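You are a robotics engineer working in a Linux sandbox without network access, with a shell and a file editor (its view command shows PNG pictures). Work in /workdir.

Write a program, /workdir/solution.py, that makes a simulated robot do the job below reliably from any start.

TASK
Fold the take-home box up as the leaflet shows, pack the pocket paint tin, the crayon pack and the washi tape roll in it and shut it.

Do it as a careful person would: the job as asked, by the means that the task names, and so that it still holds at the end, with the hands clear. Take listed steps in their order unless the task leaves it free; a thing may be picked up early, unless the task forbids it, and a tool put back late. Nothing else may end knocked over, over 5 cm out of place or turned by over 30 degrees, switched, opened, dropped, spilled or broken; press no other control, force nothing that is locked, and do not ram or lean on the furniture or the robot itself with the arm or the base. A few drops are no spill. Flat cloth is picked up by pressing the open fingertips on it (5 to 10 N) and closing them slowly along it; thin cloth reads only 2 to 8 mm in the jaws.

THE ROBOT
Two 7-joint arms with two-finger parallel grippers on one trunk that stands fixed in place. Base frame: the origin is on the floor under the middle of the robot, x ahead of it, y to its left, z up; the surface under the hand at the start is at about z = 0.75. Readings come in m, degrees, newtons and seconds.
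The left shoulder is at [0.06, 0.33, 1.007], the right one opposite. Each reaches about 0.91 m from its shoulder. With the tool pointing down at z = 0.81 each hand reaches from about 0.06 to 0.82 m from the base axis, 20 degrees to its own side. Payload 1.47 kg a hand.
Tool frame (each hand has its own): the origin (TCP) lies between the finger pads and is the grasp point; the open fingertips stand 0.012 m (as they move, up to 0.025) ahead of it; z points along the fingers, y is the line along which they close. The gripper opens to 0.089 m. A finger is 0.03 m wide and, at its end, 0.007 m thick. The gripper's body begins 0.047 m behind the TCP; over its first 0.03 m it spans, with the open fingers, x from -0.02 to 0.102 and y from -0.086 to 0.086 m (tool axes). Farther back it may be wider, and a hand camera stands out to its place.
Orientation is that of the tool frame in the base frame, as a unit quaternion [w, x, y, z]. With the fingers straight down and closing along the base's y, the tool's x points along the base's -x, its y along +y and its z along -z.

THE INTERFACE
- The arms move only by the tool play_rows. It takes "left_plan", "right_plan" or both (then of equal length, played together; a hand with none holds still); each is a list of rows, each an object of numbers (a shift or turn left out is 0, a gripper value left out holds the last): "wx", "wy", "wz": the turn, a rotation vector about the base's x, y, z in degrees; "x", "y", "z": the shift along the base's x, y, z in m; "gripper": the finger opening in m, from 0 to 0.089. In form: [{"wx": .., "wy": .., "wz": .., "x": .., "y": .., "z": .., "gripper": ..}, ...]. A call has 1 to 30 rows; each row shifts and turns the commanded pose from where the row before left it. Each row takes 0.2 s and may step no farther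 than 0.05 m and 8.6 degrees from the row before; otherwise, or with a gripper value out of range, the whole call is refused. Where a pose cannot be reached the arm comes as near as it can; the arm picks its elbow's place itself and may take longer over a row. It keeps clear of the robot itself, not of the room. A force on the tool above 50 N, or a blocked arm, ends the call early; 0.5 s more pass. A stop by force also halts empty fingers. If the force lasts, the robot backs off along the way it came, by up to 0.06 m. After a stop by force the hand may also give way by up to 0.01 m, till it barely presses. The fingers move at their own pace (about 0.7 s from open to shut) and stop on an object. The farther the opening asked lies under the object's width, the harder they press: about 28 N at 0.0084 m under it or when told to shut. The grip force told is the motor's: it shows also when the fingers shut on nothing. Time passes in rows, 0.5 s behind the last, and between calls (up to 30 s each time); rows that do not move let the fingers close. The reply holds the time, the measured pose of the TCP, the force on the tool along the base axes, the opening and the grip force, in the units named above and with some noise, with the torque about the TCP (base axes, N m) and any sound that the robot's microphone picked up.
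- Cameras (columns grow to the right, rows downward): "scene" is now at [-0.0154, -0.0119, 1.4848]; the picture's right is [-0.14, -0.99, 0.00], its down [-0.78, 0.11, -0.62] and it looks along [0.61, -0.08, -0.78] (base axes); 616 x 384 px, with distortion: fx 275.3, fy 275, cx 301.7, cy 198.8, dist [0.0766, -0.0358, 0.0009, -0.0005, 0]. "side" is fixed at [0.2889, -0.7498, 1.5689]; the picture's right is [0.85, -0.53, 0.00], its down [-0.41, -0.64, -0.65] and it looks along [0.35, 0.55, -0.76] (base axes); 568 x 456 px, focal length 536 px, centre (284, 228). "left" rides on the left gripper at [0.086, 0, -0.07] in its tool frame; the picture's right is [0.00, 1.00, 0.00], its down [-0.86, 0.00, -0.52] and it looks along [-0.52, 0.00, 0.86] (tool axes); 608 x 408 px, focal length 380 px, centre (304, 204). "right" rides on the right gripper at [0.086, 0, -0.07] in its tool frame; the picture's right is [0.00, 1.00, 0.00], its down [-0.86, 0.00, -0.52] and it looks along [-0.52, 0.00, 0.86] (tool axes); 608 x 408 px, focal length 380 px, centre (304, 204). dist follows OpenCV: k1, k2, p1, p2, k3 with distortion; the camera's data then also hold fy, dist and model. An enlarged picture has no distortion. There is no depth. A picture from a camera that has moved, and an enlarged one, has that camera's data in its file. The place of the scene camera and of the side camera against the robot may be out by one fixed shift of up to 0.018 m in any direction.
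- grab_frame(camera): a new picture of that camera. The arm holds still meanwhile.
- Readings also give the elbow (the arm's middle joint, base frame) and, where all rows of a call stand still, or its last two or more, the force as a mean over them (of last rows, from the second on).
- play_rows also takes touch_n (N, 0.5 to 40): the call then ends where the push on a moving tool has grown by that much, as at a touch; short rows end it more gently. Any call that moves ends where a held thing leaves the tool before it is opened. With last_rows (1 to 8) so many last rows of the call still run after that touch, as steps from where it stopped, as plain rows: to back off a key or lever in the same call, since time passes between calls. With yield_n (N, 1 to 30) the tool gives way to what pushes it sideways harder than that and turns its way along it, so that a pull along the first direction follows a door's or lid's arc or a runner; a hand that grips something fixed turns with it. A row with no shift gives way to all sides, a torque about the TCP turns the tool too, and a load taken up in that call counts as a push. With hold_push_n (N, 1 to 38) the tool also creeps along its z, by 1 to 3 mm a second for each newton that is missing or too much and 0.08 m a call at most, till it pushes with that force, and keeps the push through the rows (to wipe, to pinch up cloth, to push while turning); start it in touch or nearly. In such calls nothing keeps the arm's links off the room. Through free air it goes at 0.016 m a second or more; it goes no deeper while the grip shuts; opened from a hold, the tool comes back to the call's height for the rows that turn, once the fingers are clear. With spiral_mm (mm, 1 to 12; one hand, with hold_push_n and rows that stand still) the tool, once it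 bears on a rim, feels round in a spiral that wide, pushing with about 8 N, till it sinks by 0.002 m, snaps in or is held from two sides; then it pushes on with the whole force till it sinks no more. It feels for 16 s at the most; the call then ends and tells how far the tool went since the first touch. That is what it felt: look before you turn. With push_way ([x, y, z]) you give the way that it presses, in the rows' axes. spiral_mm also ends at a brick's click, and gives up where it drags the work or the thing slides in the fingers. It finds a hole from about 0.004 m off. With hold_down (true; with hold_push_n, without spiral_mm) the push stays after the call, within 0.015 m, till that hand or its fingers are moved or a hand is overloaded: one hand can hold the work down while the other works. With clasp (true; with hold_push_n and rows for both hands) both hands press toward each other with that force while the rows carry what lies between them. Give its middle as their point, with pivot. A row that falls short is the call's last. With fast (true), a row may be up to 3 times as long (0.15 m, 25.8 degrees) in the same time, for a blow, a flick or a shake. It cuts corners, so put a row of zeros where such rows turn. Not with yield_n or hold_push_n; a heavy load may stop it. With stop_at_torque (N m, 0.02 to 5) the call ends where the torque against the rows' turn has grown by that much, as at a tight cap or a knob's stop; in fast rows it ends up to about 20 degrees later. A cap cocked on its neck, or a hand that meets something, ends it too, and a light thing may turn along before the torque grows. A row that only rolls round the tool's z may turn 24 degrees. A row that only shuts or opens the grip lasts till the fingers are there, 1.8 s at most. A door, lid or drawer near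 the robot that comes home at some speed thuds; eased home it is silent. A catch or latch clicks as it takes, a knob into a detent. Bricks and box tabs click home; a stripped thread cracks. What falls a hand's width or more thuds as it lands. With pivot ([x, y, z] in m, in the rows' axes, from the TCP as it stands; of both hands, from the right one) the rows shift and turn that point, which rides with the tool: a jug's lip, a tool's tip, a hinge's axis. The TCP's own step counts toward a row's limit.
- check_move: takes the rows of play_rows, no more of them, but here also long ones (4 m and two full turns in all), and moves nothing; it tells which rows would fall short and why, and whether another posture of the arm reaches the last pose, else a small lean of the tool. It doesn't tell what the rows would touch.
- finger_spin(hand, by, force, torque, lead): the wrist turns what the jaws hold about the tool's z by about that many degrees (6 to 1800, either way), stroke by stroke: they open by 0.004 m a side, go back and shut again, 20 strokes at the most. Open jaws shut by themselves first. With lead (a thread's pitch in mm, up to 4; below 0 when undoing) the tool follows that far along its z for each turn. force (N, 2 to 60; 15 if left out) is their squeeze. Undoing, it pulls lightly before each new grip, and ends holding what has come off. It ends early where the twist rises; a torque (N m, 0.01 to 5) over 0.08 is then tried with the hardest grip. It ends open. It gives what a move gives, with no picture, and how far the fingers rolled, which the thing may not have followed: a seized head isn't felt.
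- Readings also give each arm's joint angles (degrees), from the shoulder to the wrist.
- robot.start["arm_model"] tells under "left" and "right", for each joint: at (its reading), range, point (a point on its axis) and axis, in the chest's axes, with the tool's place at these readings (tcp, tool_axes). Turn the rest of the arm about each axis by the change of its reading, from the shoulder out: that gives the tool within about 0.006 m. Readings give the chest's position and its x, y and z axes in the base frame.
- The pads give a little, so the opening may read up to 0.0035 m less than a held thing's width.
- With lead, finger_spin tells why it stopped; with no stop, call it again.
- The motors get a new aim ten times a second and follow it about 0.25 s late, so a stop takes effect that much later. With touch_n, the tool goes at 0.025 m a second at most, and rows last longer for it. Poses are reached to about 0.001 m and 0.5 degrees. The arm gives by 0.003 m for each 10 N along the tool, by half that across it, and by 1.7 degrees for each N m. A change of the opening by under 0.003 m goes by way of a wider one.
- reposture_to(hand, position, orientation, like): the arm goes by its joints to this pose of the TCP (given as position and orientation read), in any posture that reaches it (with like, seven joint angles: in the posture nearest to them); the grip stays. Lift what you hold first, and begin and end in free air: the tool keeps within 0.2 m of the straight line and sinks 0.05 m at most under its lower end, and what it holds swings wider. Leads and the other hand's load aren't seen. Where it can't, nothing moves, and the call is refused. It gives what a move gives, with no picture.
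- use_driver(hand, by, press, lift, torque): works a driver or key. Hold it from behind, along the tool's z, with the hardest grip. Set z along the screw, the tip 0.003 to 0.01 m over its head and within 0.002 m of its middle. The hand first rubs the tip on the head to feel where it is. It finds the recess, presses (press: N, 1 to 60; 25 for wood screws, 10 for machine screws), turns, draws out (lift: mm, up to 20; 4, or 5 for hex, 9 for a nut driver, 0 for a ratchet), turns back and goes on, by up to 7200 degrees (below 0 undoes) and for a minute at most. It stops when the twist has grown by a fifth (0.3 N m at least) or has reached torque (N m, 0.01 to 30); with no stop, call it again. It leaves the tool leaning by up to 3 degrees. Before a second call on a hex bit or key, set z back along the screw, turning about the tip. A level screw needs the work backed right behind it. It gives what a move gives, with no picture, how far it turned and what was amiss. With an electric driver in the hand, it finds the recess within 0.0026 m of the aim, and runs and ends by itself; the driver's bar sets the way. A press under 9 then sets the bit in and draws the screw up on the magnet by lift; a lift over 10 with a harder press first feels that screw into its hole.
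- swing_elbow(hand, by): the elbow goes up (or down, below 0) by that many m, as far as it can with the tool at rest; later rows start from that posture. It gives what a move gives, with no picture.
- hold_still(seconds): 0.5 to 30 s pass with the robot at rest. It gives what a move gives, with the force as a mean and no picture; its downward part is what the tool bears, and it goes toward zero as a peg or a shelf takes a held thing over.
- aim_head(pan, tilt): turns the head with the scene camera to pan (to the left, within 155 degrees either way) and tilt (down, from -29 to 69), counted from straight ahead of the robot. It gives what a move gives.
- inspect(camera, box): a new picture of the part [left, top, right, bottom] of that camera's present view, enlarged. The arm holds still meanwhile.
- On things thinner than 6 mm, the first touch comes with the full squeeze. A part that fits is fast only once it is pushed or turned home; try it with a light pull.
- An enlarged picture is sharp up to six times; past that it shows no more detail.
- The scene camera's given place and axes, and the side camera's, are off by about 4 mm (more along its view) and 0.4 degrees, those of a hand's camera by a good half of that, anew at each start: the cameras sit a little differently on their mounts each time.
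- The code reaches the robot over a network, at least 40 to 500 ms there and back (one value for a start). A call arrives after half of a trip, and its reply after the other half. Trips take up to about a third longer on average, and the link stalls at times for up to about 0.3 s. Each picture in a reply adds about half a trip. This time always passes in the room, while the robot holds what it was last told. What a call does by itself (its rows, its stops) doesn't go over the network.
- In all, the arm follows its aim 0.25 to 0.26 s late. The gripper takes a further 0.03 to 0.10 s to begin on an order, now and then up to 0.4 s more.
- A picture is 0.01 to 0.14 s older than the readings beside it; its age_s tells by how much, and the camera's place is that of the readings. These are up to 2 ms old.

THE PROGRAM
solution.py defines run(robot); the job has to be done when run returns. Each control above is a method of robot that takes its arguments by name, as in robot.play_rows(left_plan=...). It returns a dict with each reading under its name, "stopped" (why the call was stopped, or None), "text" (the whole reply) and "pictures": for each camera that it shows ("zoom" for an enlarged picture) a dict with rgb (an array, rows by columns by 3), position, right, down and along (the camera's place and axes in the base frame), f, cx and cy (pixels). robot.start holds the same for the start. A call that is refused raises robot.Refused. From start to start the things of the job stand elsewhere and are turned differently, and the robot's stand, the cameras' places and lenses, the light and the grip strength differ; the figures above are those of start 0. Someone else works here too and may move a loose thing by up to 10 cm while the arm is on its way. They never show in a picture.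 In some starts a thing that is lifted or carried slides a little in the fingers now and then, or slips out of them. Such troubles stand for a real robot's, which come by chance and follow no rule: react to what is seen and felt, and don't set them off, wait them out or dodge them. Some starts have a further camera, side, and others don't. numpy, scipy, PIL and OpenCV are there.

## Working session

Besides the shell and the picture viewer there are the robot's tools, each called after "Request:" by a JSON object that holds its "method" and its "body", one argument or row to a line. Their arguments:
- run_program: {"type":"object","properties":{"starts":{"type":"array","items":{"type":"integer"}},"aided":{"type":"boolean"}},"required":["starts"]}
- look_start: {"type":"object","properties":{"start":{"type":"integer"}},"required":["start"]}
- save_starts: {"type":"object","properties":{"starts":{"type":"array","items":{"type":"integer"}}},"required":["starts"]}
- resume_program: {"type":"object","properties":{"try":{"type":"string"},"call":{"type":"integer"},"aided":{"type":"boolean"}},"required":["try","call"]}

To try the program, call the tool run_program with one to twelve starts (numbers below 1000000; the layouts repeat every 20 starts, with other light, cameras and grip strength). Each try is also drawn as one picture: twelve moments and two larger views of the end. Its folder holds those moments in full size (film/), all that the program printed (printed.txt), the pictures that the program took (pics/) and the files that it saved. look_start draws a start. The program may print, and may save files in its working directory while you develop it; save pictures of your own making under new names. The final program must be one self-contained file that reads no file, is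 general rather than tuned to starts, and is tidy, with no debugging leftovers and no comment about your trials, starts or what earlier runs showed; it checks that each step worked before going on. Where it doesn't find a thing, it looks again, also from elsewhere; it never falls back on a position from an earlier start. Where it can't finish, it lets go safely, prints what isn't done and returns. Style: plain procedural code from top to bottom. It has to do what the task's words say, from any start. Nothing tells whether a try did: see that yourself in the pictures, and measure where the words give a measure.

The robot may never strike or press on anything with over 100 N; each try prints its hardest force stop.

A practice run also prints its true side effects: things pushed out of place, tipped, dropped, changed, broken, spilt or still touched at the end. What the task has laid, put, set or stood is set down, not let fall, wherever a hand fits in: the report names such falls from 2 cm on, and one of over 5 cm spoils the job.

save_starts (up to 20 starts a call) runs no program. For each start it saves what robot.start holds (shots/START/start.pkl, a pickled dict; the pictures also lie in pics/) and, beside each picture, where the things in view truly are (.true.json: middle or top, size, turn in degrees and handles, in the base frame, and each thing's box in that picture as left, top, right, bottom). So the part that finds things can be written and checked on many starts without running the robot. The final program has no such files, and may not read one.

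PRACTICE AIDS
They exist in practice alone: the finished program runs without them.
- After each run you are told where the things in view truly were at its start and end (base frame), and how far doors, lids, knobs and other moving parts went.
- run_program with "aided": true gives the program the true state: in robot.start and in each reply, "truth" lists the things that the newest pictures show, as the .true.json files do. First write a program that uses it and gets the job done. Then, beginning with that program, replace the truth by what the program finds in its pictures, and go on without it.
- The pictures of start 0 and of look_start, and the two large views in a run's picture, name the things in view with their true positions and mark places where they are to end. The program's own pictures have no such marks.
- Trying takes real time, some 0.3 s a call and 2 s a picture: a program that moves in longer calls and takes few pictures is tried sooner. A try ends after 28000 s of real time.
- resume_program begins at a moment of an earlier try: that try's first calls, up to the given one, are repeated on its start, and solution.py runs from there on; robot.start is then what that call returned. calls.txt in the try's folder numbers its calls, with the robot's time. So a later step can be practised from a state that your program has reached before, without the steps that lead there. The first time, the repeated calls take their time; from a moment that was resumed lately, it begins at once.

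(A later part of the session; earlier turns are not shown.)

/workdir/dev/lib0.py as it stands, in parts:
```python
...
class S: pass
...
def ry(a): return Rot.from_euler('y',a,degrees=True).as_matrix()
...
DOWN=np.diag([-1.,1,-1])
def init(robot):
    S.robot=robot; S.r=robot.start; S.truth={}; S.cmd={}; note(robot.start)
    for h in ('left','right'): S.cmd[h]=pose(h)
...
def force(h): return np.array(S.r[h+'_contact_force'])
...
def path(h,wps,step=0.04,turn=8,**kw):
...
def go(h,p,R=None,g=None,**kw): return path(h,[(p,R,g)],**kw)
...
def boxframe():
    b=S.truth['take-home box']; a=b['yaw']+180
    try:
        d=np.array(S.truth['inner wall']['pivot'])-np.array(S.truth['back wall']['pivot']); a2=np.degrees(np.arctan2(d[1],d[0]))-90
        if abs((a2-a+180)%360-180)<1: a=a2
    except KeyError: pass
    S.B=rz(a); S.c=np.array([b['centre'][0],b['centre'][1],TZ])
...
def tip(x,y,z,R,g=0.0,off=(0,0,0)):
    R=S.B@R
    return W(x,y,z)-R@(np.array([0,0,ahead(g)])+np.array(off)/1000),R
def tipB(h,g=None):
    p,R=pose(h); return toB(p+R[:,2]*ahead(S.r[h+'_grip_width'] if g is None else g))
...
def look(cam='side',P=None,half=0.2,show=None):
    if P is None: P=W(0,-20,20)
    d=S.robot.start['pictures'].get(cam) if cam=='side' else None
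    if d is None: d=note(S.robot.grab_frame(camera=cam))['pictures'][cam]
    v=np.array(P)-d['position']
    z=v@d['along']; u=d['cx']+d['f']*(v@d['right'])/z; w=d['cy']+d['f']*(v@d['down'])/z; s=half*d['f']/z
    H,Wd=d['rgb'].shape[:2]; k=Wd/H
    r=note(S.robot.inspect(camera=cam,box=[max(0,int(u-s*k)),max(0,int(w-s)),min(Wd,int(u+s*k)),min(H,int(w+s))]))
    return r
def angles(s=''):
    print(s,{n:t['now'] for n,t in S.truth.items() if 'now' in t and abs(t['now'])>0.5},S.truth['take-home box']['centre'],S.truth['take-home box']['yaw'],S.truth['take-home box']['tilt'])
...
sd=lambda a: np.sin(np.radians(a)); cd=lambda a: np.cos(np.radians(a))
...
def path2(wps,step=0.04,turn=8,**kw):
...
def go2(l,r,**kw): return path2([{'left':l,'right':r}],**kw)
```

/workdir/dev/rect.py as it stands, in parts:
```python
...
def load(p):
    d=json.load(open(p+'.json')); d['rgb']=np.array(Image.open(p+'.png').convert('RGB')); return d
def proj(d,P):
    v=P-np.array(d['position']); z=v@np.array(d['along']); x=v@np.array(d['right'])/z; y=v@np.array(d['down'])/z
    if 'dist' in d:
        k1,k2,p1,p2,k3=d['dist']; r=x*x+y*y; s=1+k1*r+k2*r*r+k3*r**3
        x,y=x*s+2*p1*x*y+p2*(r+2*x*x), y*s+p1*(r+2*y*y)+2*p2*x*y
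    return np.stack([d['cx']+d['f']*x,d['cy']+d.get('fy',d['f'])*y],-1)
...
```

```bash
cd /workdir; cat > dev/e5.py <<'EOF'
def run(robot):
    init(robot); boxframe()
    Y=-40
    RN=ry(2)@DOWN; RF=ry(-2)@DOWN
    def N(x,z): return tip(-x,Y,z,RN,0,(-15,0,0))
    def F(x,z): return tip(x,Y,z,RF,0,(15,0,0))
    go('right',*F(143,150),g=0.0)
    go('left',*N(143,150),g=0.0)
    go2(N(143,8),F(143,8))
    go('right',*F(143,-4),touch_n=2)
    go('left',*N(143,-4),touch_n=2)
    def both(pts,**kw):
        path2([{'left':N(x,z),'right':F(x,z)} for x,z in pts],**kw)
        a,b=tipB('left'),tipB('right'); print(pts[-1],'L',(a[0]+15).round(1),a[2].round(1),(force('left')@S.B).round(1),'R',(b[0]-15).round(1),b[2].round(1),(force('right')@S.B).round(1),end=' ')
        look(); angles()
    both([(137,-0.3),(130,-0.3)],step=0.005)
    both([(130,10),(130,32)],step=0.006)
    both([(120,32)],step=0.003)
    both([(117,32)],step=0.003)
    both([(114,33)],step=0.003)
    both([(140,28)],step=0.005)
    both([(140,3)])
    def at(a,p): return (81.4+53.4*cd(a)+1.5*sd(a)-p,max(3,53.4*sd(a)-13))
    both([at(15,2),at(20,5),at(30,5)],step=0.004)
    both([at(40,4),at(50,4),at(60,4)],step=0.004)
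    both([at(70,3),at(80,3),at(90,3)],step=0.004)
    both([(115,40)],step=0.005)
    both([(70,40)],step=0.005)
    both([(64,39)],step=0.005)
    both([(100,40)],step=0.005)
    robot.hold_still(seconds=10); look(); angles('released')
    both([(55,35)],step=0.005)
    both([(100,40)],step=0.005)
EOF
cat dev/lib0.py dev/e5.py > solution.py
```

```text
(no output)
```

Request:
{"method": "run_program", "body": {
  "starts": [18],
  "aided": true
}}

```text
start 18: the program ran to its end; ended at 60 s after 39 calls; force stops 0; side effects: none; picture: runs/014_start18/film.png
truly, at the start (base frame, m): take-home box middle [0.437, -0.002, 0.751], turned -179.0 degrees; pocket paint tin middle [0.483, 0.27, 0.759], turned -160.0 degrees; take-home box inside top [0.437, -0.004, 0.753], turned -179.0 degrees; crayon pack middle [0.258, 0.113, 0.759], turned -72.0 degrees; washi tape roll middle [0.317, 0.206, 0.759], turned -91.0 degrees; take-home box inner wall middle [0.435, 0.171, 0.751], turned to -0.0 degrees (shut 90.0, open 0.0); take-home box wall top middle [0.435, 0.141, 0.751], turned to -0.0 degrees (shut 90.0, open 0.0); take-home box right side middle [0.329, -0.003, 0.751], turned to -0.0 degrees (shut 90.0, open 0.0); take-home box front wall middle [0.435, 0.111, 0.751], turned to -0.0 degrees (shut 90.0, open 0.0); take-home box back wall middle [0.438, -0.115, 0.751], turned to -0.0 degrees (shut 90.0, open 0.0); take-home box right back ear middle [0.33, -0.116, 0.751], turned to 0.0 degrees (shut 90.0, open 0.0); take-home box right front ear middle [0.327, 0.109, 0.751], turned to -0.0 degrees (shut 90.0, open 0.0); take-home box left front ear middle [0.543, 0.112, 0.751], turned to -0.0 degrees (shut 90.0, open 0.0); take-home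 box left side middle [0.545, -0.001, 0.751], turned to -0.0 degrees (shut 90.0, open 0.0); take-home box left back ear middle [0.546, -0.113, 0.751], turned to 0.0 degrees (shut 90.0, open 0.0); take-home box lid middle [0.44, -0.223, 0.751], turned to 0.0 degrees (shut 90.0, open 0.0)
truly, at the end (base frame, m): take-home box middle [0.478, -0.001, 0.751], turned 177.0 degrees; pocket paint tin middle [0.483, 0.27, 0.759], turned -160.0 degrees; take-home box inside top [0.478, -0.003, 0.753], turned 177.0 degrees; crayon pack middle [0.258, 0.113, 0.759], turned -72.0 degrees; washi tape roll middle [0.309, 0.209, 0.759], turned -98.0 degrees; take-home box left side middle [0.586, -0.007, 0.752], turned to 0.4 degrees (shut 90.0, open 0.0); take-home box right side middle [0.383, 0.004, 0.775], turned to 60.3 degrees (shut 90.0, open 0.0); take-home box right back ear middle [0.377, -0.108, 0.775], turned to -0.0 degrees (shut 90.0, open 0.0); take-home box left back ear middle [0.58, -0.12, 0.752], turned to 0.1 degrees (shut 90.0, open 0.0); take-home box back wall middle [0.472, -0.114, 0.752], turned to 0.0 degrees (shut 90.0, open 0.0); take-home box left front ear middle [0.592, 0.105, 0.752], turned to 0.0 degrees (shut 90.0, open 0.0); take-home box front wall middle [0.484, 0.112, 0.752], turned to 0.0 degrees (shut 90.0, open 0.0); take-home box right front ear middle [0.39, 0.116, 0.775], turned to -0.0 degrees (shut 90.0, open 0.0); take-home box right lid wing middle [0.368, -0.22, 0.752], turned to 1.1 degrees (shut 90.0, open 0.0); take-home box wall top middle [0.486, 0.142, 0.752], turned to -0.0 degrees (shut 90.0, open 0.0); take-home box left lid wing middle [0.563, -0.231, 0.752], turned to -0.0 degrees (shut 90.0, open 0.0)
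truly, parts that move: take-home box inner wall turns from 90 (shut) to 0 (open) degrees: -0 at the start, -0 to -0 on the way, -0 at the end; take-home box wall top turns from 90 (shut) to 0 (open) degrees: -0 at the start, -0 to -0 on the way, -0 at the end; take-home box right side turns from 90 (shut) to 0 (open) degrees: -0 at the start, -0 to 97.9 on the way, 60.3 at the end; take-home box front wall turns from 90 (shut) to 0 (open) degrees: -0 at the start, -0 to 0.1 on the way, 0 at the end; take-home box back wall turns from 90 (shut) to 0 (open) degrees: -0 at the start, -2.1 to 2.1 on the way, 0 at the end; take-home box right back ear turns from 90 (shut) to 0 (open) degrees: 0 at the start, 0 to 0 on the way, -0 at the end; take-home box right front ear turns from 90 (shut) to 0 (open) degrees: -0 at the start, -0 to -0 on the way, -0 at the end; take-home box left front ear turns from 90 (shut) to 0 (open) degrees: -0 at the start, -0 to -0 on the way, 0 at the end
 side': 13.3, 'right lid wing': 0.6} [0.434, -0.002, 0.76] 180.0 6
(117, 32) L -126.9 32.9 [-16.3   2.5   6.8] R 127.3 37.0 [13.8  0.3  1.3]  {'right side': 42.1, 'back wall': 1.8, 'left side': 12.6, 'right lid wing': 0.6} [0.434, -0.002, 0.761] 180.0 7
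(114, 33) L -124.9 35.2 [-18.1   2.4   8.9] R 126.7 40.4 [17.5 -0.7  2.2]  {'right side': 46.4, 'back wall': 2.1, 'left side': 13.8, 'right lid wing': 0.6} [0.434, -0.002, 0.762] 180.0 7
(140, 28) L -140.3 28.9 [ 0.3 -0.1 -0.1] R 139.1 27.7 [-0.2  0.6  0. ]  {'right side': 20.9, 'left side': 0.6, 'right lid wing': 0.7} [0.432, -0.001, 0.752] -180.0 0
(140, 3) L -140.6 5.2 [-0.  -0.1 -0.1] R 139.4 2.9 [ 0.7  1.1 -1.2]  {'right side': 20.9, 'left side': 0.6, 'right lid wing': 0.7} [0.432, -0.001, 0.752] -180.0 0
(np.float64(123.39575656208902), np.float64(13.699999999999996)) L -129.4 14.0 [-10.7   0.    3.9] R 131.6 17.8 [11.7  0.8 -0.4]  {'right side': 34.4, 'back wall': 0.9, 'left side': 4.3, 'right lid wing': 0.7} [0.436, -0.002, 0.756] 180.0 3
(np.float64(105.39903810567667), np.float64(33.24575656208902)) L -107.1 34.2 [-3.7  0.1 -0.5] R 107.0 33.6 [ 3.5 -0.6 -0.8]  {'right side': 97.9, 'left side': 6.1, 'right lid wing': 1.1} [0.412, -0.002, 0.762] -180.0 6
(np.float64(79.9), np.float64(40.4)) L -79.9 41.8 [-0.3  0.5 -0.5] R 79.3 40.6 [-0.6  0.1  0.3]  {'right side': 65.5, 'right lid wing': 1.1} [0.462, 0.0, 0.751] -180.0 0
(115, 40) L -115.3 41.0 [-0.5 -0.1  0.2] R 115.1 40.3 [ 0.3 -0.1 -0.2]  {'right side': 60.3, 'right lid wing': 1.1} [0.463, 0.0, 0.751] -180.0 0
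  >> left hand out of reach, approached as far as the arm can: row 9 (row 9: the arm would meet the other arm; short by 0.004 m and 0.0 degrees)
(70, 40) L -74.5 40.7 [-0.3  0.7  0.1] R 70.3 41.6 [ 0.3 -0.2 -0.9]  {'right side': 61.1, 'right lid wing': 1.1} [0.473, -0.001, 0.751] 178.0 0
(64, 39) L -71.2 39.3 [-6.3 -0.5  2.3] R 67.2 40.2 [ 6.4 -0.1 -1.4]  {'right side': 61.2, 'right lid wing': 1.1} [0.478, -0.002, 0.752] 177.0 0
(100, 40) L -104.6 41.5 [ 0.7 -0.1 -0.4] R 100.5 40.1 [ 1.1 -0.2 -0.4]  {'right side': 60.3, 'right lid wing': 1.1} [0.478, -0.002, 0.751] 177.0 0
released {'right side': 60.3, 'right lid wing': 1.1} [0.478, -0.002, 0.751] 177.0 0
(55, 35) L -68.9 35.9 [-21.    1.8   5. ] R 64.4 35.5 [18.6 -1.3 -4.8]  {'right side': 64.3, 'right lid wing': 1.1} [0.478, -0.001, 0.751] 177.0 0
(100, 40) L -105.4 40.9 [-1.6 -0.9  0.9] R 99.5 40.6 [1.  0.6 0.6]  {'right side': 60.3, 'right lid wing': 1.1} [0.478, -0.001, 0.751] 177.0 0
```

```bash
cd /workdir; cat > dev/top.py <<'EOF'
import sys; sys.path.insert(0,'dev')
from rect import *
import pickle,glob
tiles=[]
for s in range(20):
    d=pickle.load(open(f'shots/{s}/start.pkl','rb'))['pictures']['scene']
    k=250
    X,Y=np.meshgrid(np.arange(1.0,0.0,-1/k),np.arange(0.55,-0.85,-1/k),indexing='ij')
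    uv=(proj(d,np.dstack([X,Y,np.full(X.shape,0.75)]))-0.5).astype(np.float32)
    im=cv2.remap(d['rgb'],uv[...,0],uv[...,1],cv2.INTER_LINEAR)
    px=lambda x,y:(int((0.55-y)*k),int((1-x)*k))
    cv2.circle(im,px(0.06,0.33),int(0.72*k),(255,255,0),1); cv2.circle(im,px(0.06,-0.33),int(0.72*k),(0,255,255),1)
    cv2.drawMarker(im,px(0.5,0),(255,0,0),0,8); cv2.putText(im,str(s),(3,20),0,0.7,(255,0,0),2)
    tiles.append(im)
Image.fromarray(np.vstack([np.hstack(tiles[i*4:i*4+4]) for i in range(5)])).save('pics/top.png')
EOF
python3 dev/top.py
```

```text
(no output)
```

View /workdir/pics/top.png

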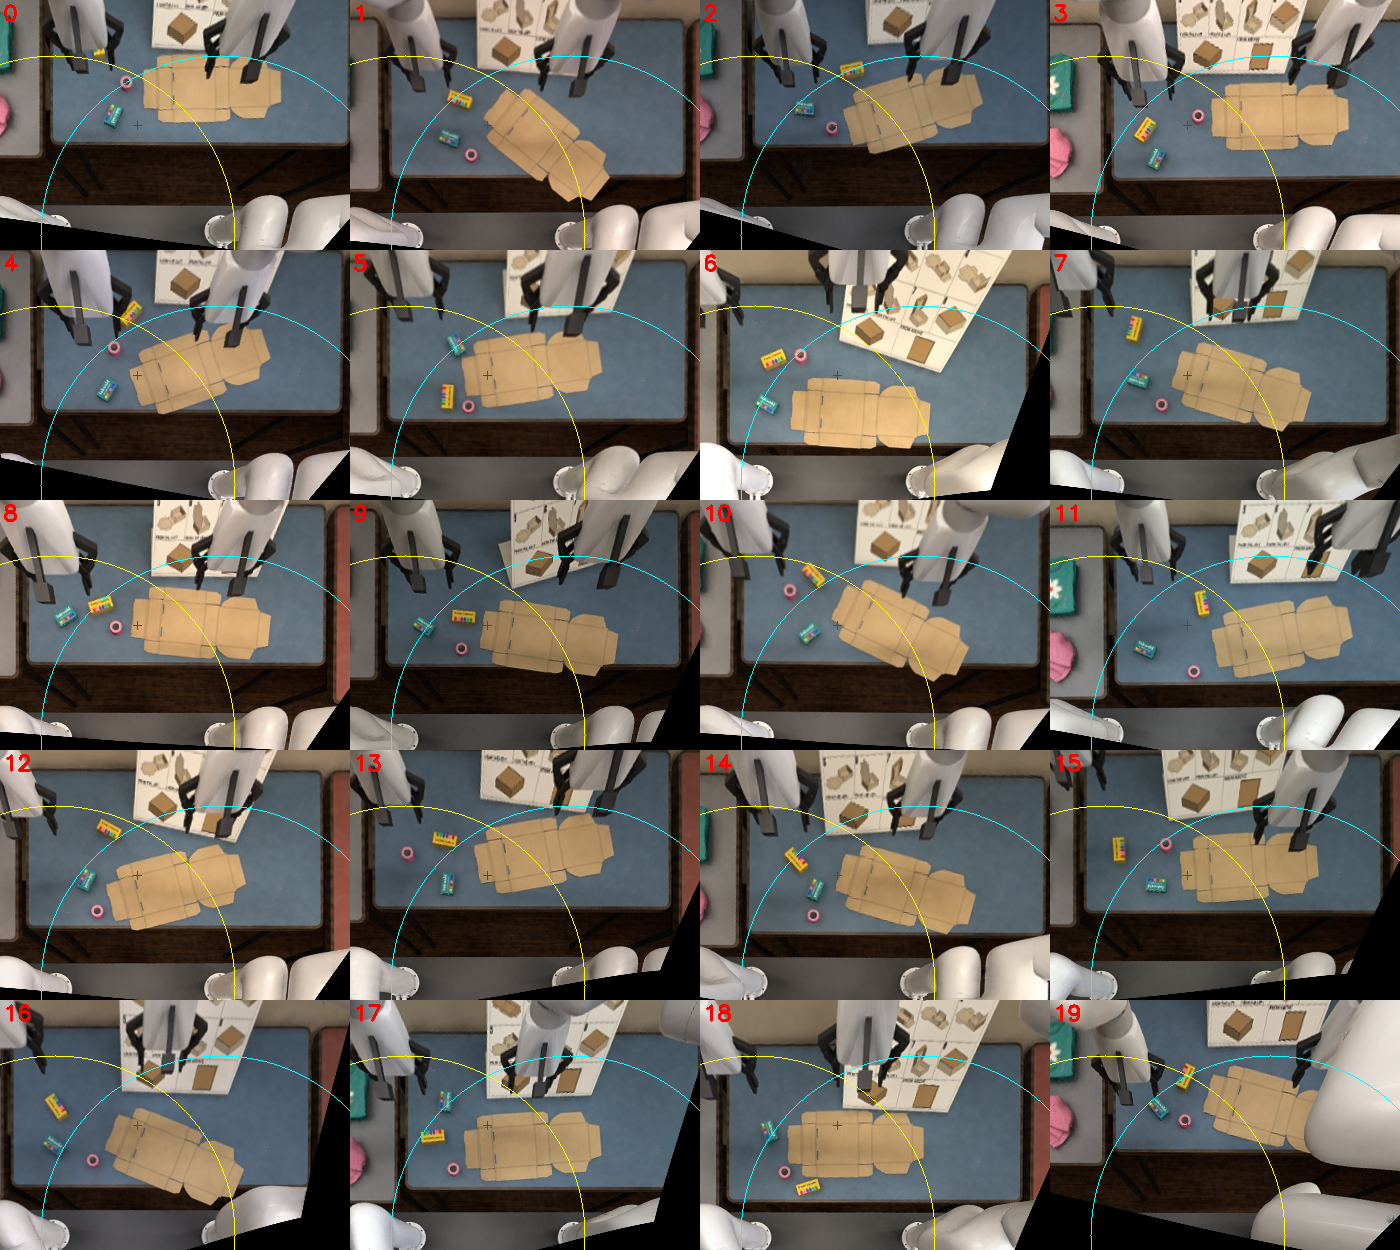

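```bash
cd /workdir; ls; ls dev runs; cat dev/lib0.py
```

```text
dev
pics
runs
shots
solution.py
start0
dev:
e1.py
e2.py
e3.py
e4.py
e5.py
lib0.py
mont.py
rect.py
top.py

runs:
002_start0
003_start3
004_start5
005_start18
006_start18
007_start18
008_start18
009_start18
010_start18
011_start18
012_start18
013_start18
014_start18
import numpy as np, time, json, pickle
from scipy.spatial.transform import Rotation as Rot
from PIL import Image
np.set_printoptions(precision=4, suppress=True, linewidth=200)
class S: pass
def q2R(q): return Rot.from_quat([q[1],q[2],q[3],q[0]]).as_matrix()
def R2q(R):
    q=Rot.from_matrix(R).as_quat(); return [float(q[3]),float(q[0]),float(q[1]),float(q[2])]
def rx(a): return Rot.from_euler('x',a,degrees=True).as_matrix()
def ry(a): return Rot.from_euler('y',a,degrees=True).as_matrix()
def rz(a): return Rot.from_euler('z',a,degrees=True).as_matrix()
DOWN=np.diag([-1.,1,-1])
def init(robot):
    S.robot=robot; S.r=robot.start; S.truth={}; S.cmd={}; note(robot.start)
    for h in ('left','right'): S.cmd[h]=pose(h)
KNOWN=('t:','left_','right_','chest','head pan','left joints allow','right joints allow','taken','enlarged','stopped in','stops so far')
def note(r):
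    if 'left_position' in r:
        for l in r['text'].split('\n'):
            if not l.startswith(KNOWN): print('  >>',l[:220])
    if 'left_position' in r: S.r=r
    for t in r.get('truth') or []: S.truth[t['name'].replace('take-home box ','')]=t
    return r
def pose(h): return np.array(S.r[h+'_position']), q2R(S.r[h+'_orientation'])
def force(h): return np.array(S.r[h+'_contact_force'])
def rows_to(p0,R0,p1,R1,step=0.04,turn=8,n=None):
    w=Rot.from_matrix(R1@R0.T).as_rotvec(degrees=True); d=p1-p0
    n=n or max(1,int(np.ceil(max(np.linalg.norm(d)/step,np.linalg.norm(w)/turn))))
    return [dict(x=d[0]/n,y=d[1]/n,z=d[2]/n,wx=w[0]/n,wy=w[1]/n,wz=w[2]/n) for _ in range(n)]
def path(h,wps,step=0.04,turn=8,**kw):
    p,R=S.cmd[h]; rows=[]
    for w in wps:
        p1=np.array(w[0],float); R1=R if len(w)<2 or w[1] is None else w[1]
        rs=rows_to(p,R,p1,R1,step,turn)
        if len(w)>2 and w[2] is not None: rs[0]['gripper']=w[2]
        rows+=rs; p,R=p1,R1
    for i in range(0,len(rows),30):
        r=note(S.robot.play_rows(**{h+'_plan':rows[i:i+30]},**kw))
        if r['stopped']:
            ('as much as was asked' in r['stopped']) or print('STOP',h,r['stopped'][:200]); S.cmd[h]=pose(h); return r
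    S.cmd[h]=(p,R)
    if 'hold_push_n' in kw or 'yield_n' in kw: S.cmd[h]=pose(h)
    return r
def go(h,p,R=None,g=None,**kw): return path(h,[(p,R,g)],**kw)
def grip(h,g): return note(S.robot.play_rows(**{h+'_plan':[dict(gripper=g)]}))
def rep(h,s=''):
    p,R=pose(h); print(s,h,'t',S.r['t'],'p',p,'err',(p-S.cmd[h][0])*1000,'F',force(h),'g',S.r[h+'_grip_width'])
TZ=0.75
def boxframe():
    b=S.truth['take-home box']; a=b['yaw']+180
    try:
        d=np.array(S.truth['inner wall']['pivot'])-np.array(S.truth['back wall']['pivot']); a2=np.degrees(np.arctan2(d[1],d[0]))-90
        if abs((a2-a+180)%360-180)<1: a=a2
    except KeyError: pass
    S.B=rz(a); S.c=np.array([b['centre'][0],b['centre'][1],TZ])
def W(x,y,z): return S.c+S.B@np.array([x,y,z])/1000
def toB(p): return (np.array(p)-S.c)@S.B*1000
def ahead(g):
    y=0.035465-(0.0889-g)/2
    return 0.012+np.sqrt(0.055**2-y*y)-0.04204
def tip(x,y,z,R,g=0.0,off=(0,0,0)):
    R=S.B@R
    return W(x,y,z)-R@(np.array([0,0,ahead(g)])+np.array(off)/1000),R
def tipB(h,g=None):
    p,R=pose(h); return toB(p+R[:,2]*ahead(S.r[h+'_grip_width'] if g is None else g))
def rp(h,s=''):
    print(s,h,'tip',tipB(h).round(1),'z',(pose(h)[1][:,2]@S.B).round(2),'F',(force(h)@S.B).round(1),'g',S.r[h+'_grip_width'],S.r[h+'_gripper_force'])
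def look(cam='side',P=None,half=0.2,show=None):
    if P is None: P=W(0,-20,20)
    d=S.robot.start['pictures'].get(cam) if cam=='side' else None
    if d is None: d=note(S.robot.grab_frame(camera=cam))['pictures'][cam]
    v=np.array(P)-d['position']
    z=v@d['along']; u=d['cx']+d['f']*(v@d['right'])/z; w=d['cy']+d['f']*(v@d['down'])/z; s=half*d['f']/z
    H,Wd=d['rgb'].shape[:2]; k=Wd/H
    r=note(S.robot.inspect(camera=cam,box=[max(0,int(u-s*k)),max(0,int(w-s)),min(Wd,int(u+s*k)),min(H,int(w+s))]))
    return r
def angles(s=''):
    print(s,{n:t['now'] for n,t in S.truth.items() if 'now' in t and abs(t['now'])>0.5},S.truth['take-home box']['centre'],S.truth['take-home box']['yaw'],S.truth['take-home box']['tilt'])
def vB(*v): return [float(x) for x in S.B@np.array(v,float)]
def row(x=0,y=0,z=0):
    d=S.B@np.array([x,y,z])/1000; return dict(x=d[0],y=d[1],z=d[2])
def play(h,rows,**kw):
    r=note(S.robot.play_rows(**{h+'_plan':rows},**kw)); S.cmd[h]=pose(h)
    if r['stopped'] and 'as much as was asked' not in r['stopped']: print('STOP',r['stopped'][:200])
    return r
sd=lambda a: np.sin(np.radians(a)); cd=lambda a: np.cos(np.radians(a))

def camto(h,pos,target,roll=0):
    a=np.array(target)-np.array(pos); a/=np.linalg.norm(a)
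    r=np.cross(a,[0,0,1.]); r/=np.linalg.norm(r); d=np.cross(a,r)
    C=np.stack([r,d,a],1)@rz(roll)
    T=np.array([[0,1,0],[-0.8554,0,-0.518],[-0.518,0,0.8554]]).T
    R=C@np.linalg.inv(T); R=Rot.from_matrix(R).as_matrix()
    return np.array(pos)-R@np.array([0.086,0,-0.07]),R
def path2(wps,step=0.04,turn=8,**kw):
    cur={h:S.cmd[h] for h in S.cmd}; rows={h:[] for h in S.cmd}
    for w in wps:
        n=max(len(rows_to(*cur[h],w[h][0],w[h][1],step,turn)) for h in w)
        for h in cur:
            t=w.get(h,cur[h]); rs=rows_to(*cur[h],t[0],t[1],n=n)
            if len(t)>2: rs[0]['gripper']=t[2]
            rows[h]+=rs; cur[h]=t[:2]
    for i in range(0,len(rows['left']),30):
        r=note(S.robot.play_rows(left_plan=rows['left'][i:i+30],right_plan=rows['right'][i:i+30],**kw))
        if r['stopped']:
            ('as much as was asked' in r['stopped']) or print('STOP',r['stopped'][:200]); S.cmd={h:pose(h) for h in cur}; return r
    S.cmd=cur
    return r
def go2(l,r,**kw): return path2([{'left':l,'right':r}],**kw)
```

```bash
cd /workdir; cat dev/e5.py; cat dev/mont.py; cat dev/rect.py; cat shots/18/pics/000_scene.true.json | head -c 5000
```

```text
def run(robot):
    init(robot); boxframe()
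    Y=-40
    RN=ry(2)@DOWN; RF=ry(-2)@DOWN
    def N(x,z): return tip(-x,Y,z,RN,0,(-15,0,0))
    def F(x,z): return tip(x,Y,z,RF,0,(15,0,0))
    go('right',*F(143,150),g=0.0)
    go('left',*N(143,150),g=0.0)
    go2(N(143,8),F(143,8))
    go('right',*F(143,-4),touch_n=2)
    go('left',*N(143,-4),touch_n=2)
    def both(pts,**kw):
        path2([{'left':N(x,z),'right':F(x,z)} for x,z in pts],**kw)
        a,b=tipB('left'),tipB('right'); print(pts[-1],'L',(a[0]+15).round(1),a[2].round(1),(force('left')@S.B).round(1),'R',(b[0]-15).round(1),b[2].round(1),(force('right')@S.B).round(1),end=' ')
        look(); angles()
    both([(137,-0.3),(130,-0.3)],step=0.005)
    both([(130,10),(130,32)],step=0.006)
    both([(120,32)],step=0.003)
    both([(117,32)],step=0.003)
    both([(114,33)],step=0.003)
    both([(140,28)],step=0.005)
    both([(140,3)])
    def at(a,p): return (81.4+53.4*cd(a)+1.5*sd(a)-p,max(3,53.4*sd(a)-13))
    both([at(15,2),at(20,5),at(30,5)],step=0.004)
    both([at(40,4),at(50,4),at(60,4)],step=0.004)
    both([at(70,3),at(80,3),at(90,3)],step=0.004)
    both([(115,40)],step=0.005)
    both([(70,40)],step=0.005)
    both([(64,39)],step=0.005)
    both([(100,40)],step=0.005)
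    robot.hold_still(seconds=10); look(); angles('released')
    both([(55,35)],step=0.005)
    both([(100,40)],step=0.005)
import sys
from PIL import Image, ImageDraw
out=sys.argv[1]; cols=int(sys.argv[2]); sc=float(sys.argv[3]); fs=sys.argv[4:]
ims=[Image.open(f).convert('RGB') for f in fs]
ims=[i.resize((int(i.width*sc),int(i.height*sc)),Image.LANCZOS) for i in ims]
w=max(i.width for i in ims); h=max(i.height for i in ims)
W=Image.new('RGB',(w*cols,h*((len(ims)+cols-1)//cols)))
for k,i in enumerate(ims):
    ImageDraw.Draw(i).text((3,3),fs[k].split('/')[-1],fill=(255,255,0)); W.paste(i,((k%cols)*w,(k//cols)*h))
W.save(out)
import numpy as np, json, cv2
from PIL import Image, ImageDraw
def load(p):
    d=json.load(open(p+'.json')); d['rgb']=np.array(Image.open(p+'.png').convert('RGB')); return d
def proj(d,P):
    v=P-np.array(d['position']); z=v@np.array(d['along']); x=v@np.array(d['right'])/z; y=v@np.array(d['down'])/z
    if 'dist' in d:
        k1,k2,p1,p2,k3=d['dist']; r=x*x+y*y; s=1+k1*r+k2*r*r+k3*r**3
        x,y=x*s+2*p1*x*y+p2*(r+2*x*x), y*s+p1*(r+2*y*y)+2*p2*x*y
    return np.stack([d['cx']+d['f']*x,d['cy']+d.get('fy',d['f'])*y],-1)
if __name__=='__main__':
    c=np.array([0.506,-0.105]); a=np.radians(8.4); R=np.array([[np.cos(a),-np.sin(a)],[np.sin(a),np.cos(a)]])
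    s=4
    for name,(y0,y1) in (('002',(-0.11,0.22)),('005',(-0.37,-0.04))):
        d=load(f'runs/004_start5/pics/{name}_right')
        Y,X=np.meshgrid(np.arange(y0,y1,0.001/s),np.arange(-0.145,0.145,0.001/s))
        P=np.dstack([np.dstack([X,Y])@R.T+c,np.full(X.shape,0.753)])
        uv=(proj(d,P)-0.5).astype(np.float32)
        im=Image.fromarray(cv2.remap(d['rgb'],uv[...,0],uv[...,1],cv2.INTER_CUBIC)); D=ImageDraw.Draw(im,'RGBA')
        for y in range(int(y0*1000),int(y1*1000),10):
            D.line([((y-y0*1000)*s,0),((y-y0*1000)*s,2000)],fill=(255,0,0,60)); D.text(((y-y0*1000)*s,0),str(y),fill='white')
        for x in range(-140,150,10):
            D.line([(0,(x+145)*s),(2000,(x+145)*s)],fill=(255,0,0,60)); D.text((0,(x+145)*s),str(x),fill='white')
        im.save(f'pics/r{name}.png')
{"time_s": 0.0, "things": [{"name": "take-home box", "centre": [0.437, -0.002, 0.751], "size": [0.163, 0.173, 0.003], "yaw": -179.0, "tilt": 0, "foot_top_z": [0.75, 0.753], "box": [284, 161, 340, 208]}, {"name": "pocket paint tin", "centre": [0.483, 0.27, 0.759], "size": [0.08, 0.05, 0.018], "yaw": -160.0, "tilt": 0, "foot_top_z": [0.75, 0.768], "box": [222, 153, 242, 177]}, {"name": "take-home box inside", "top": [0.437, -0.004, 0.753], "size": [0.136, 0.136], "yaw": -179.0}, {"name": "crayon pack", "centre": [0.258, 0.113, 0.759], "size": [0.09, 0.042, 0.018], "yaw": -72.0, "tilt": 0, "foot_top_z": [0.75, 0.768], "box": [253, 221, 287, 243]}, {"name": "washi tape roll", "centre": [0.317, 0.206, 0.759], "size": [0.046, 0.046, 0.019], "yaw": -91.0, "tilt": 0, "foot_top_z": [0.75, 0.769], "box": [233, 203, 251, 219]}, {"name": "take-home box inner wall", "centre": [0.435, 0.171, 0.751], "handles": [[0.435, 0.189, 0.751]], "moves": "turns", "axis": [1.0, 0.01, 0.0], "pivot": [0.435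, 0.144, 0.751], "now": -0.0, "shut_open": [90.0, 0.0], "box": [248, 161, 271, 203]}, {"name": "take-home box wall top", "centre": [0.435, 0.141, 0.751], "moves": "turns", "axis": [1.0, 0.01, 0.0], "pivot": [0.435, 0.138, 0.751], "now": -0.0, "shut_open": [90.0, 0.0], "box": [265, 161, 273, 203]}, {"name": "take-home box right side", "centre": [0.329, -0.003, 0.751], "moves": "turns", "axis": [-0.01, 1.0, 0.0], "pivot": [0.355, -0.003, 0.751], "now": -0.0, "shut_open": [90.0, 0.0], "box": [283, 205, 339, 223]}, {"name": "take-home box front wall", "centre": [0.435, 0.111, 0.751], "moves": "turns", "axis": [1.0, 0.01, 0.0], "pivot": [0.436, 0.085, 0.751], "now": -0.0, "shut_open": [90.0, 0.0], "box": [266, 160, 289, 205]}, {"name": "take-home box back wall", "centre": [0.438, -0.115, 0.751], "moves": "turns", "axis": [-1.0, -0.01, 0.0], "pivot": [0.438, -0.089, 0.751], "now": -0.0, "shut_open": [90.0, 0.0], "box": [340, 164, 358, 209]}, {"name": "take-home box right back ear", "centre": [0.33, -0.116, 0.751], "handles": [[0.335, -0.138, 0.751]], "moves": "turns", "axis": [-1.0, -0.01, 0.0], "pivot": [0.329, -0.087, 0.751], "now": 0.0, "shut_open": [90.0, 0.0], "box": [339, 209, 360, 224]}, {"name": "take-home box right front ear", "centre": [0.327, 0.109, 0.751], "handles": [[0.331, 0.132, 0.751]], "moves": "turns", "axis": [1.0, 0.01, 0.0], "pivot": [0.327, 0.08, 0.751], "now": -0.0, "shut_open": [90.0, 0.0], "box": [264, 205, 285, 219]}, {"name": "take-home box left front ear", "centre": [0.543, 0.112, 0.751], "handles": [[0.533, 0.134, 0.751]], "moves": "turns", "axis": [1.0, 0.01, 0.0], "pivot": [0.545, 0.083, 0.751], "now": -0.0, "shut_open": [90.0, 0.0], "box": [272, 149, 291, 161]}, {"name": "take-home box left side", "centre": [0.545, -0.001, 0.751], "moves": "turns",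 "axis": [0.01, -1.0, 0.0], "pivot": [0.518, -0.001, 0.751], "now": -0.0, "shut_open": [90.0, 0.0], "box": [290, 150, 340, 164]}, {"name": "take-home box left back ear", "centre": [0.546, -0.113, 0.751], "handles": [[0.536, -0.136, 0.751]], "moves": "turns", "axis": [-1.0, -0.01, 0.0], "pivot": [0.547, -0.084, 0.751], "now": 0.0, "shut_open": [90.0, 0.0], "box": [339, 152, 358, 164]}, {"name": "take-home box lid", "centre": [0.44, -0.223, 0.751], "moves": "turns", "axis": [-1.0, -0.01, 0.0], "pivot": [0.439, -0.142, 0.751], "now": 0.0, "shut_open": [90.0, 0.0], "box": [357, 166, 414, 211]}]}
```

View /workdir/start0/pics/000_side.png

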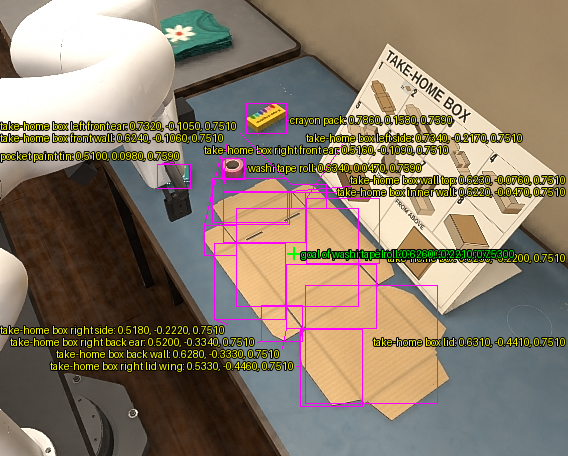

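```bash
cd /workdir; ls pics; ls runs/014_start18 runs/014_start18/pics; cat runs/014_start18/printed.txt | cut -c1-330
```

```text
leaf.png
m.png
m2.png
ov0.png
ov1.png
ov2.png
ov3.png
r002.png
r005.png
top.png
runs/014_start18:
calls.txt
film
film.png
pics
printed.txt
solution.py

runs/014_start18/pics:
000_left.json
000_left.png
000_right.json
000_right.png
000_scene.json
000_scene.png
000_side.json
000_side.png
008_zoom.json
008_zoom.png
011_zoom.json
011_zoom.png
013_zoom.json
013_zoom.png
015_zoom.json
015_zoom.png
018_zoom.json
018_zoom.png
020_zoom.json
020_zoom.png
022_zoom.json
022_zoom.png
025_zoom.json
025_zoom.png
027_zoom.json
027_zoom.png
030_zoom.json
030_zoom.png
032_zoom.json
032_zoom.png
035_zoom.json
035_zoom.png
037_zoom.json
037_zoom.png
039_zoom.json
039_zoom.png
043_zoom.json
043_zoom.png
045_zoom.json
045_zoom.png
048_zoom.json
048_zoom.png
(130, -0.3) L -134.8 0.6 [-6.4 -0.5  2. ] R 133.8 1.5 [ 6.  -0.2  0.6]  {} [0.437, -0.003, 0.752] -180.0 0
(130, 32) L -135.4 30.8 [-6.9 -0.3  0.1] R 133.3 34.0 [ 6.7 -0.6 -0.3]  {'right side': 0.9, 'back wall': -2.1} [0.437, -0.001, 0.783] 180.0 1
(120, 32) L -133.2 29.2 [-17.4   0.6   0.1] R 131.2 38.3 [17.4 -0.8  0.6]  {'right side': 39.2, 'back wall': 1.6, 'left side': 13.3, 'right lid wing': 0.6} [0.434, -0.002, 0.76] 180.0 6
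(117, 32) L -126.9 32.9 [-16.3   2.5   6.8] R 127.3 37.0 [13.8  0.3  1.3]  {'right side': 42.1, 'back wall': 1.8, 'left side': 12.6, 'right lid wing': 0.6} [0.434, -0.002, 0.761] 180.0 7
(114, 33) L -124.9 35.2 [-18.1   2.4   8.9] R 126.7 40.4 [17.5 -0.7  2.2]  {'right side': 46.4, 'back wall': 2.1, 'left side': 13.8, 'right lid wing': 0.6} [0.434, -0.002, 0.762] 180.0 7
(140, 28) L -140.3 28.9 [ 0.3 -0.1 -0.1] R 139.1 27.7 [-0.2  0.6  0. ]  {'right side': 20.9, 'left side': 0.6, 'right lid wing': 0.7} [0.432, -0.001, 0.752] -180.0 0
(140, 3) L -140.6 5.2 [-0.  -0.1 -0.1] R 139.4 2.9 [ 0.7  1.1 -1.2]  {'right side': 20.9, 'left side': 0.6, 'right lid wing': 0.7} [0.432, -0.001, 0.752] -180.0 0
(np.float64(123.39575656208902), np.float64(13.699999999999996)) L -129.4 14.0 [-10.7   0.    3.9] R 131.6 17.8 [11.7  0.8 -0.4]  {'right side': 34.4, 'back wall': 0.9, 'left side': 4.3, 'right lid wing': 0.7} [0.436, -0.002, 0.756] 180.0 3
(np.float64(105.39903810567667), np.float64(33.24575656208902)) L -107.1 34.2 [-3.7  0.1 -0.5] R 107.0 33.6 [ 3.5 -0.6 -0.8]  {'right side': 97.9, 'left side': 6.1, 'right lid wing': 1.1} [0.412, -0.002, 0.762] -180.0 6
(np.float64(79.9), np.float64(40.4)) L -79.9 41.8 [-0.3  0.5 -0.5] R 79.3 40.6 [-0.6  0.1  0.3]  {'right side': 65.5, 'right lid wing': 1.1} [0.462, 0.0, 0.751] -180.0 0
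(115, 40) L -115.3 41.0 [-0.5 -0.1  0.2] R 115.1 40.3 [ 0.3 -0.1 -0.2]  {'right side': 60.3, 'right lid wing': 1.1} [0.463, 0.0, 0.751] -180.0 0
  >> left hand out of reach, approached as far as the arm can: row 9 (row 9: the arm would meet the other arm; short by 0.004 m and 0.0 degrees)
(70, 40) L -74.5 40.7 [-0.3  0.7  0.1] R 70.3 41.6 [ 0.3 -0.2 -0.9]  {'right side': 61.1, 'right lid wing': 1.1} [0.473, -0.001, 0.751] 178.0 0
(64, 39) L -71.2 39.3 [-6.3 -0.5  2.3] R 67.2 40.2 [ 6.4 -0.1 -1.4]  {'right side': 61.2, 'right lid wing': 1.1} [0.478, -0.002, 0.752] 177.0 0
(100, 40) L -104.6 41.5 [ 0.7 -0.1 -0.4] R 100.5 40.1 [ 1.1 -0.2 -0.4]  {'right side': 60.3, 'right lid wing': 1.1} [0.478, -0.002, 0.751] 177.0 0
released {'right side': 60.3, 'right lid wing': 1.1} [0.478, -0.002, 0.751] 177.0 0
(55, 35) L -68.9 35.9 [-21.    1.8   5. ] R 64.4 35.5 [18.6 -1.3 -4.8]  {'right side': 64.3, 'right lid wing': 1.1} [0.478, -0.001, 0.751] 177.0 0
(100, 40) L -105.4 40.9 [-1.6 -0.9  0.9] R 99.5 40.6 [1.  0.6 0.6]  {'right side': 60.3, 'right lid wing': 1.1} [0.478, -0.001, 0.751] 177.0 0
```

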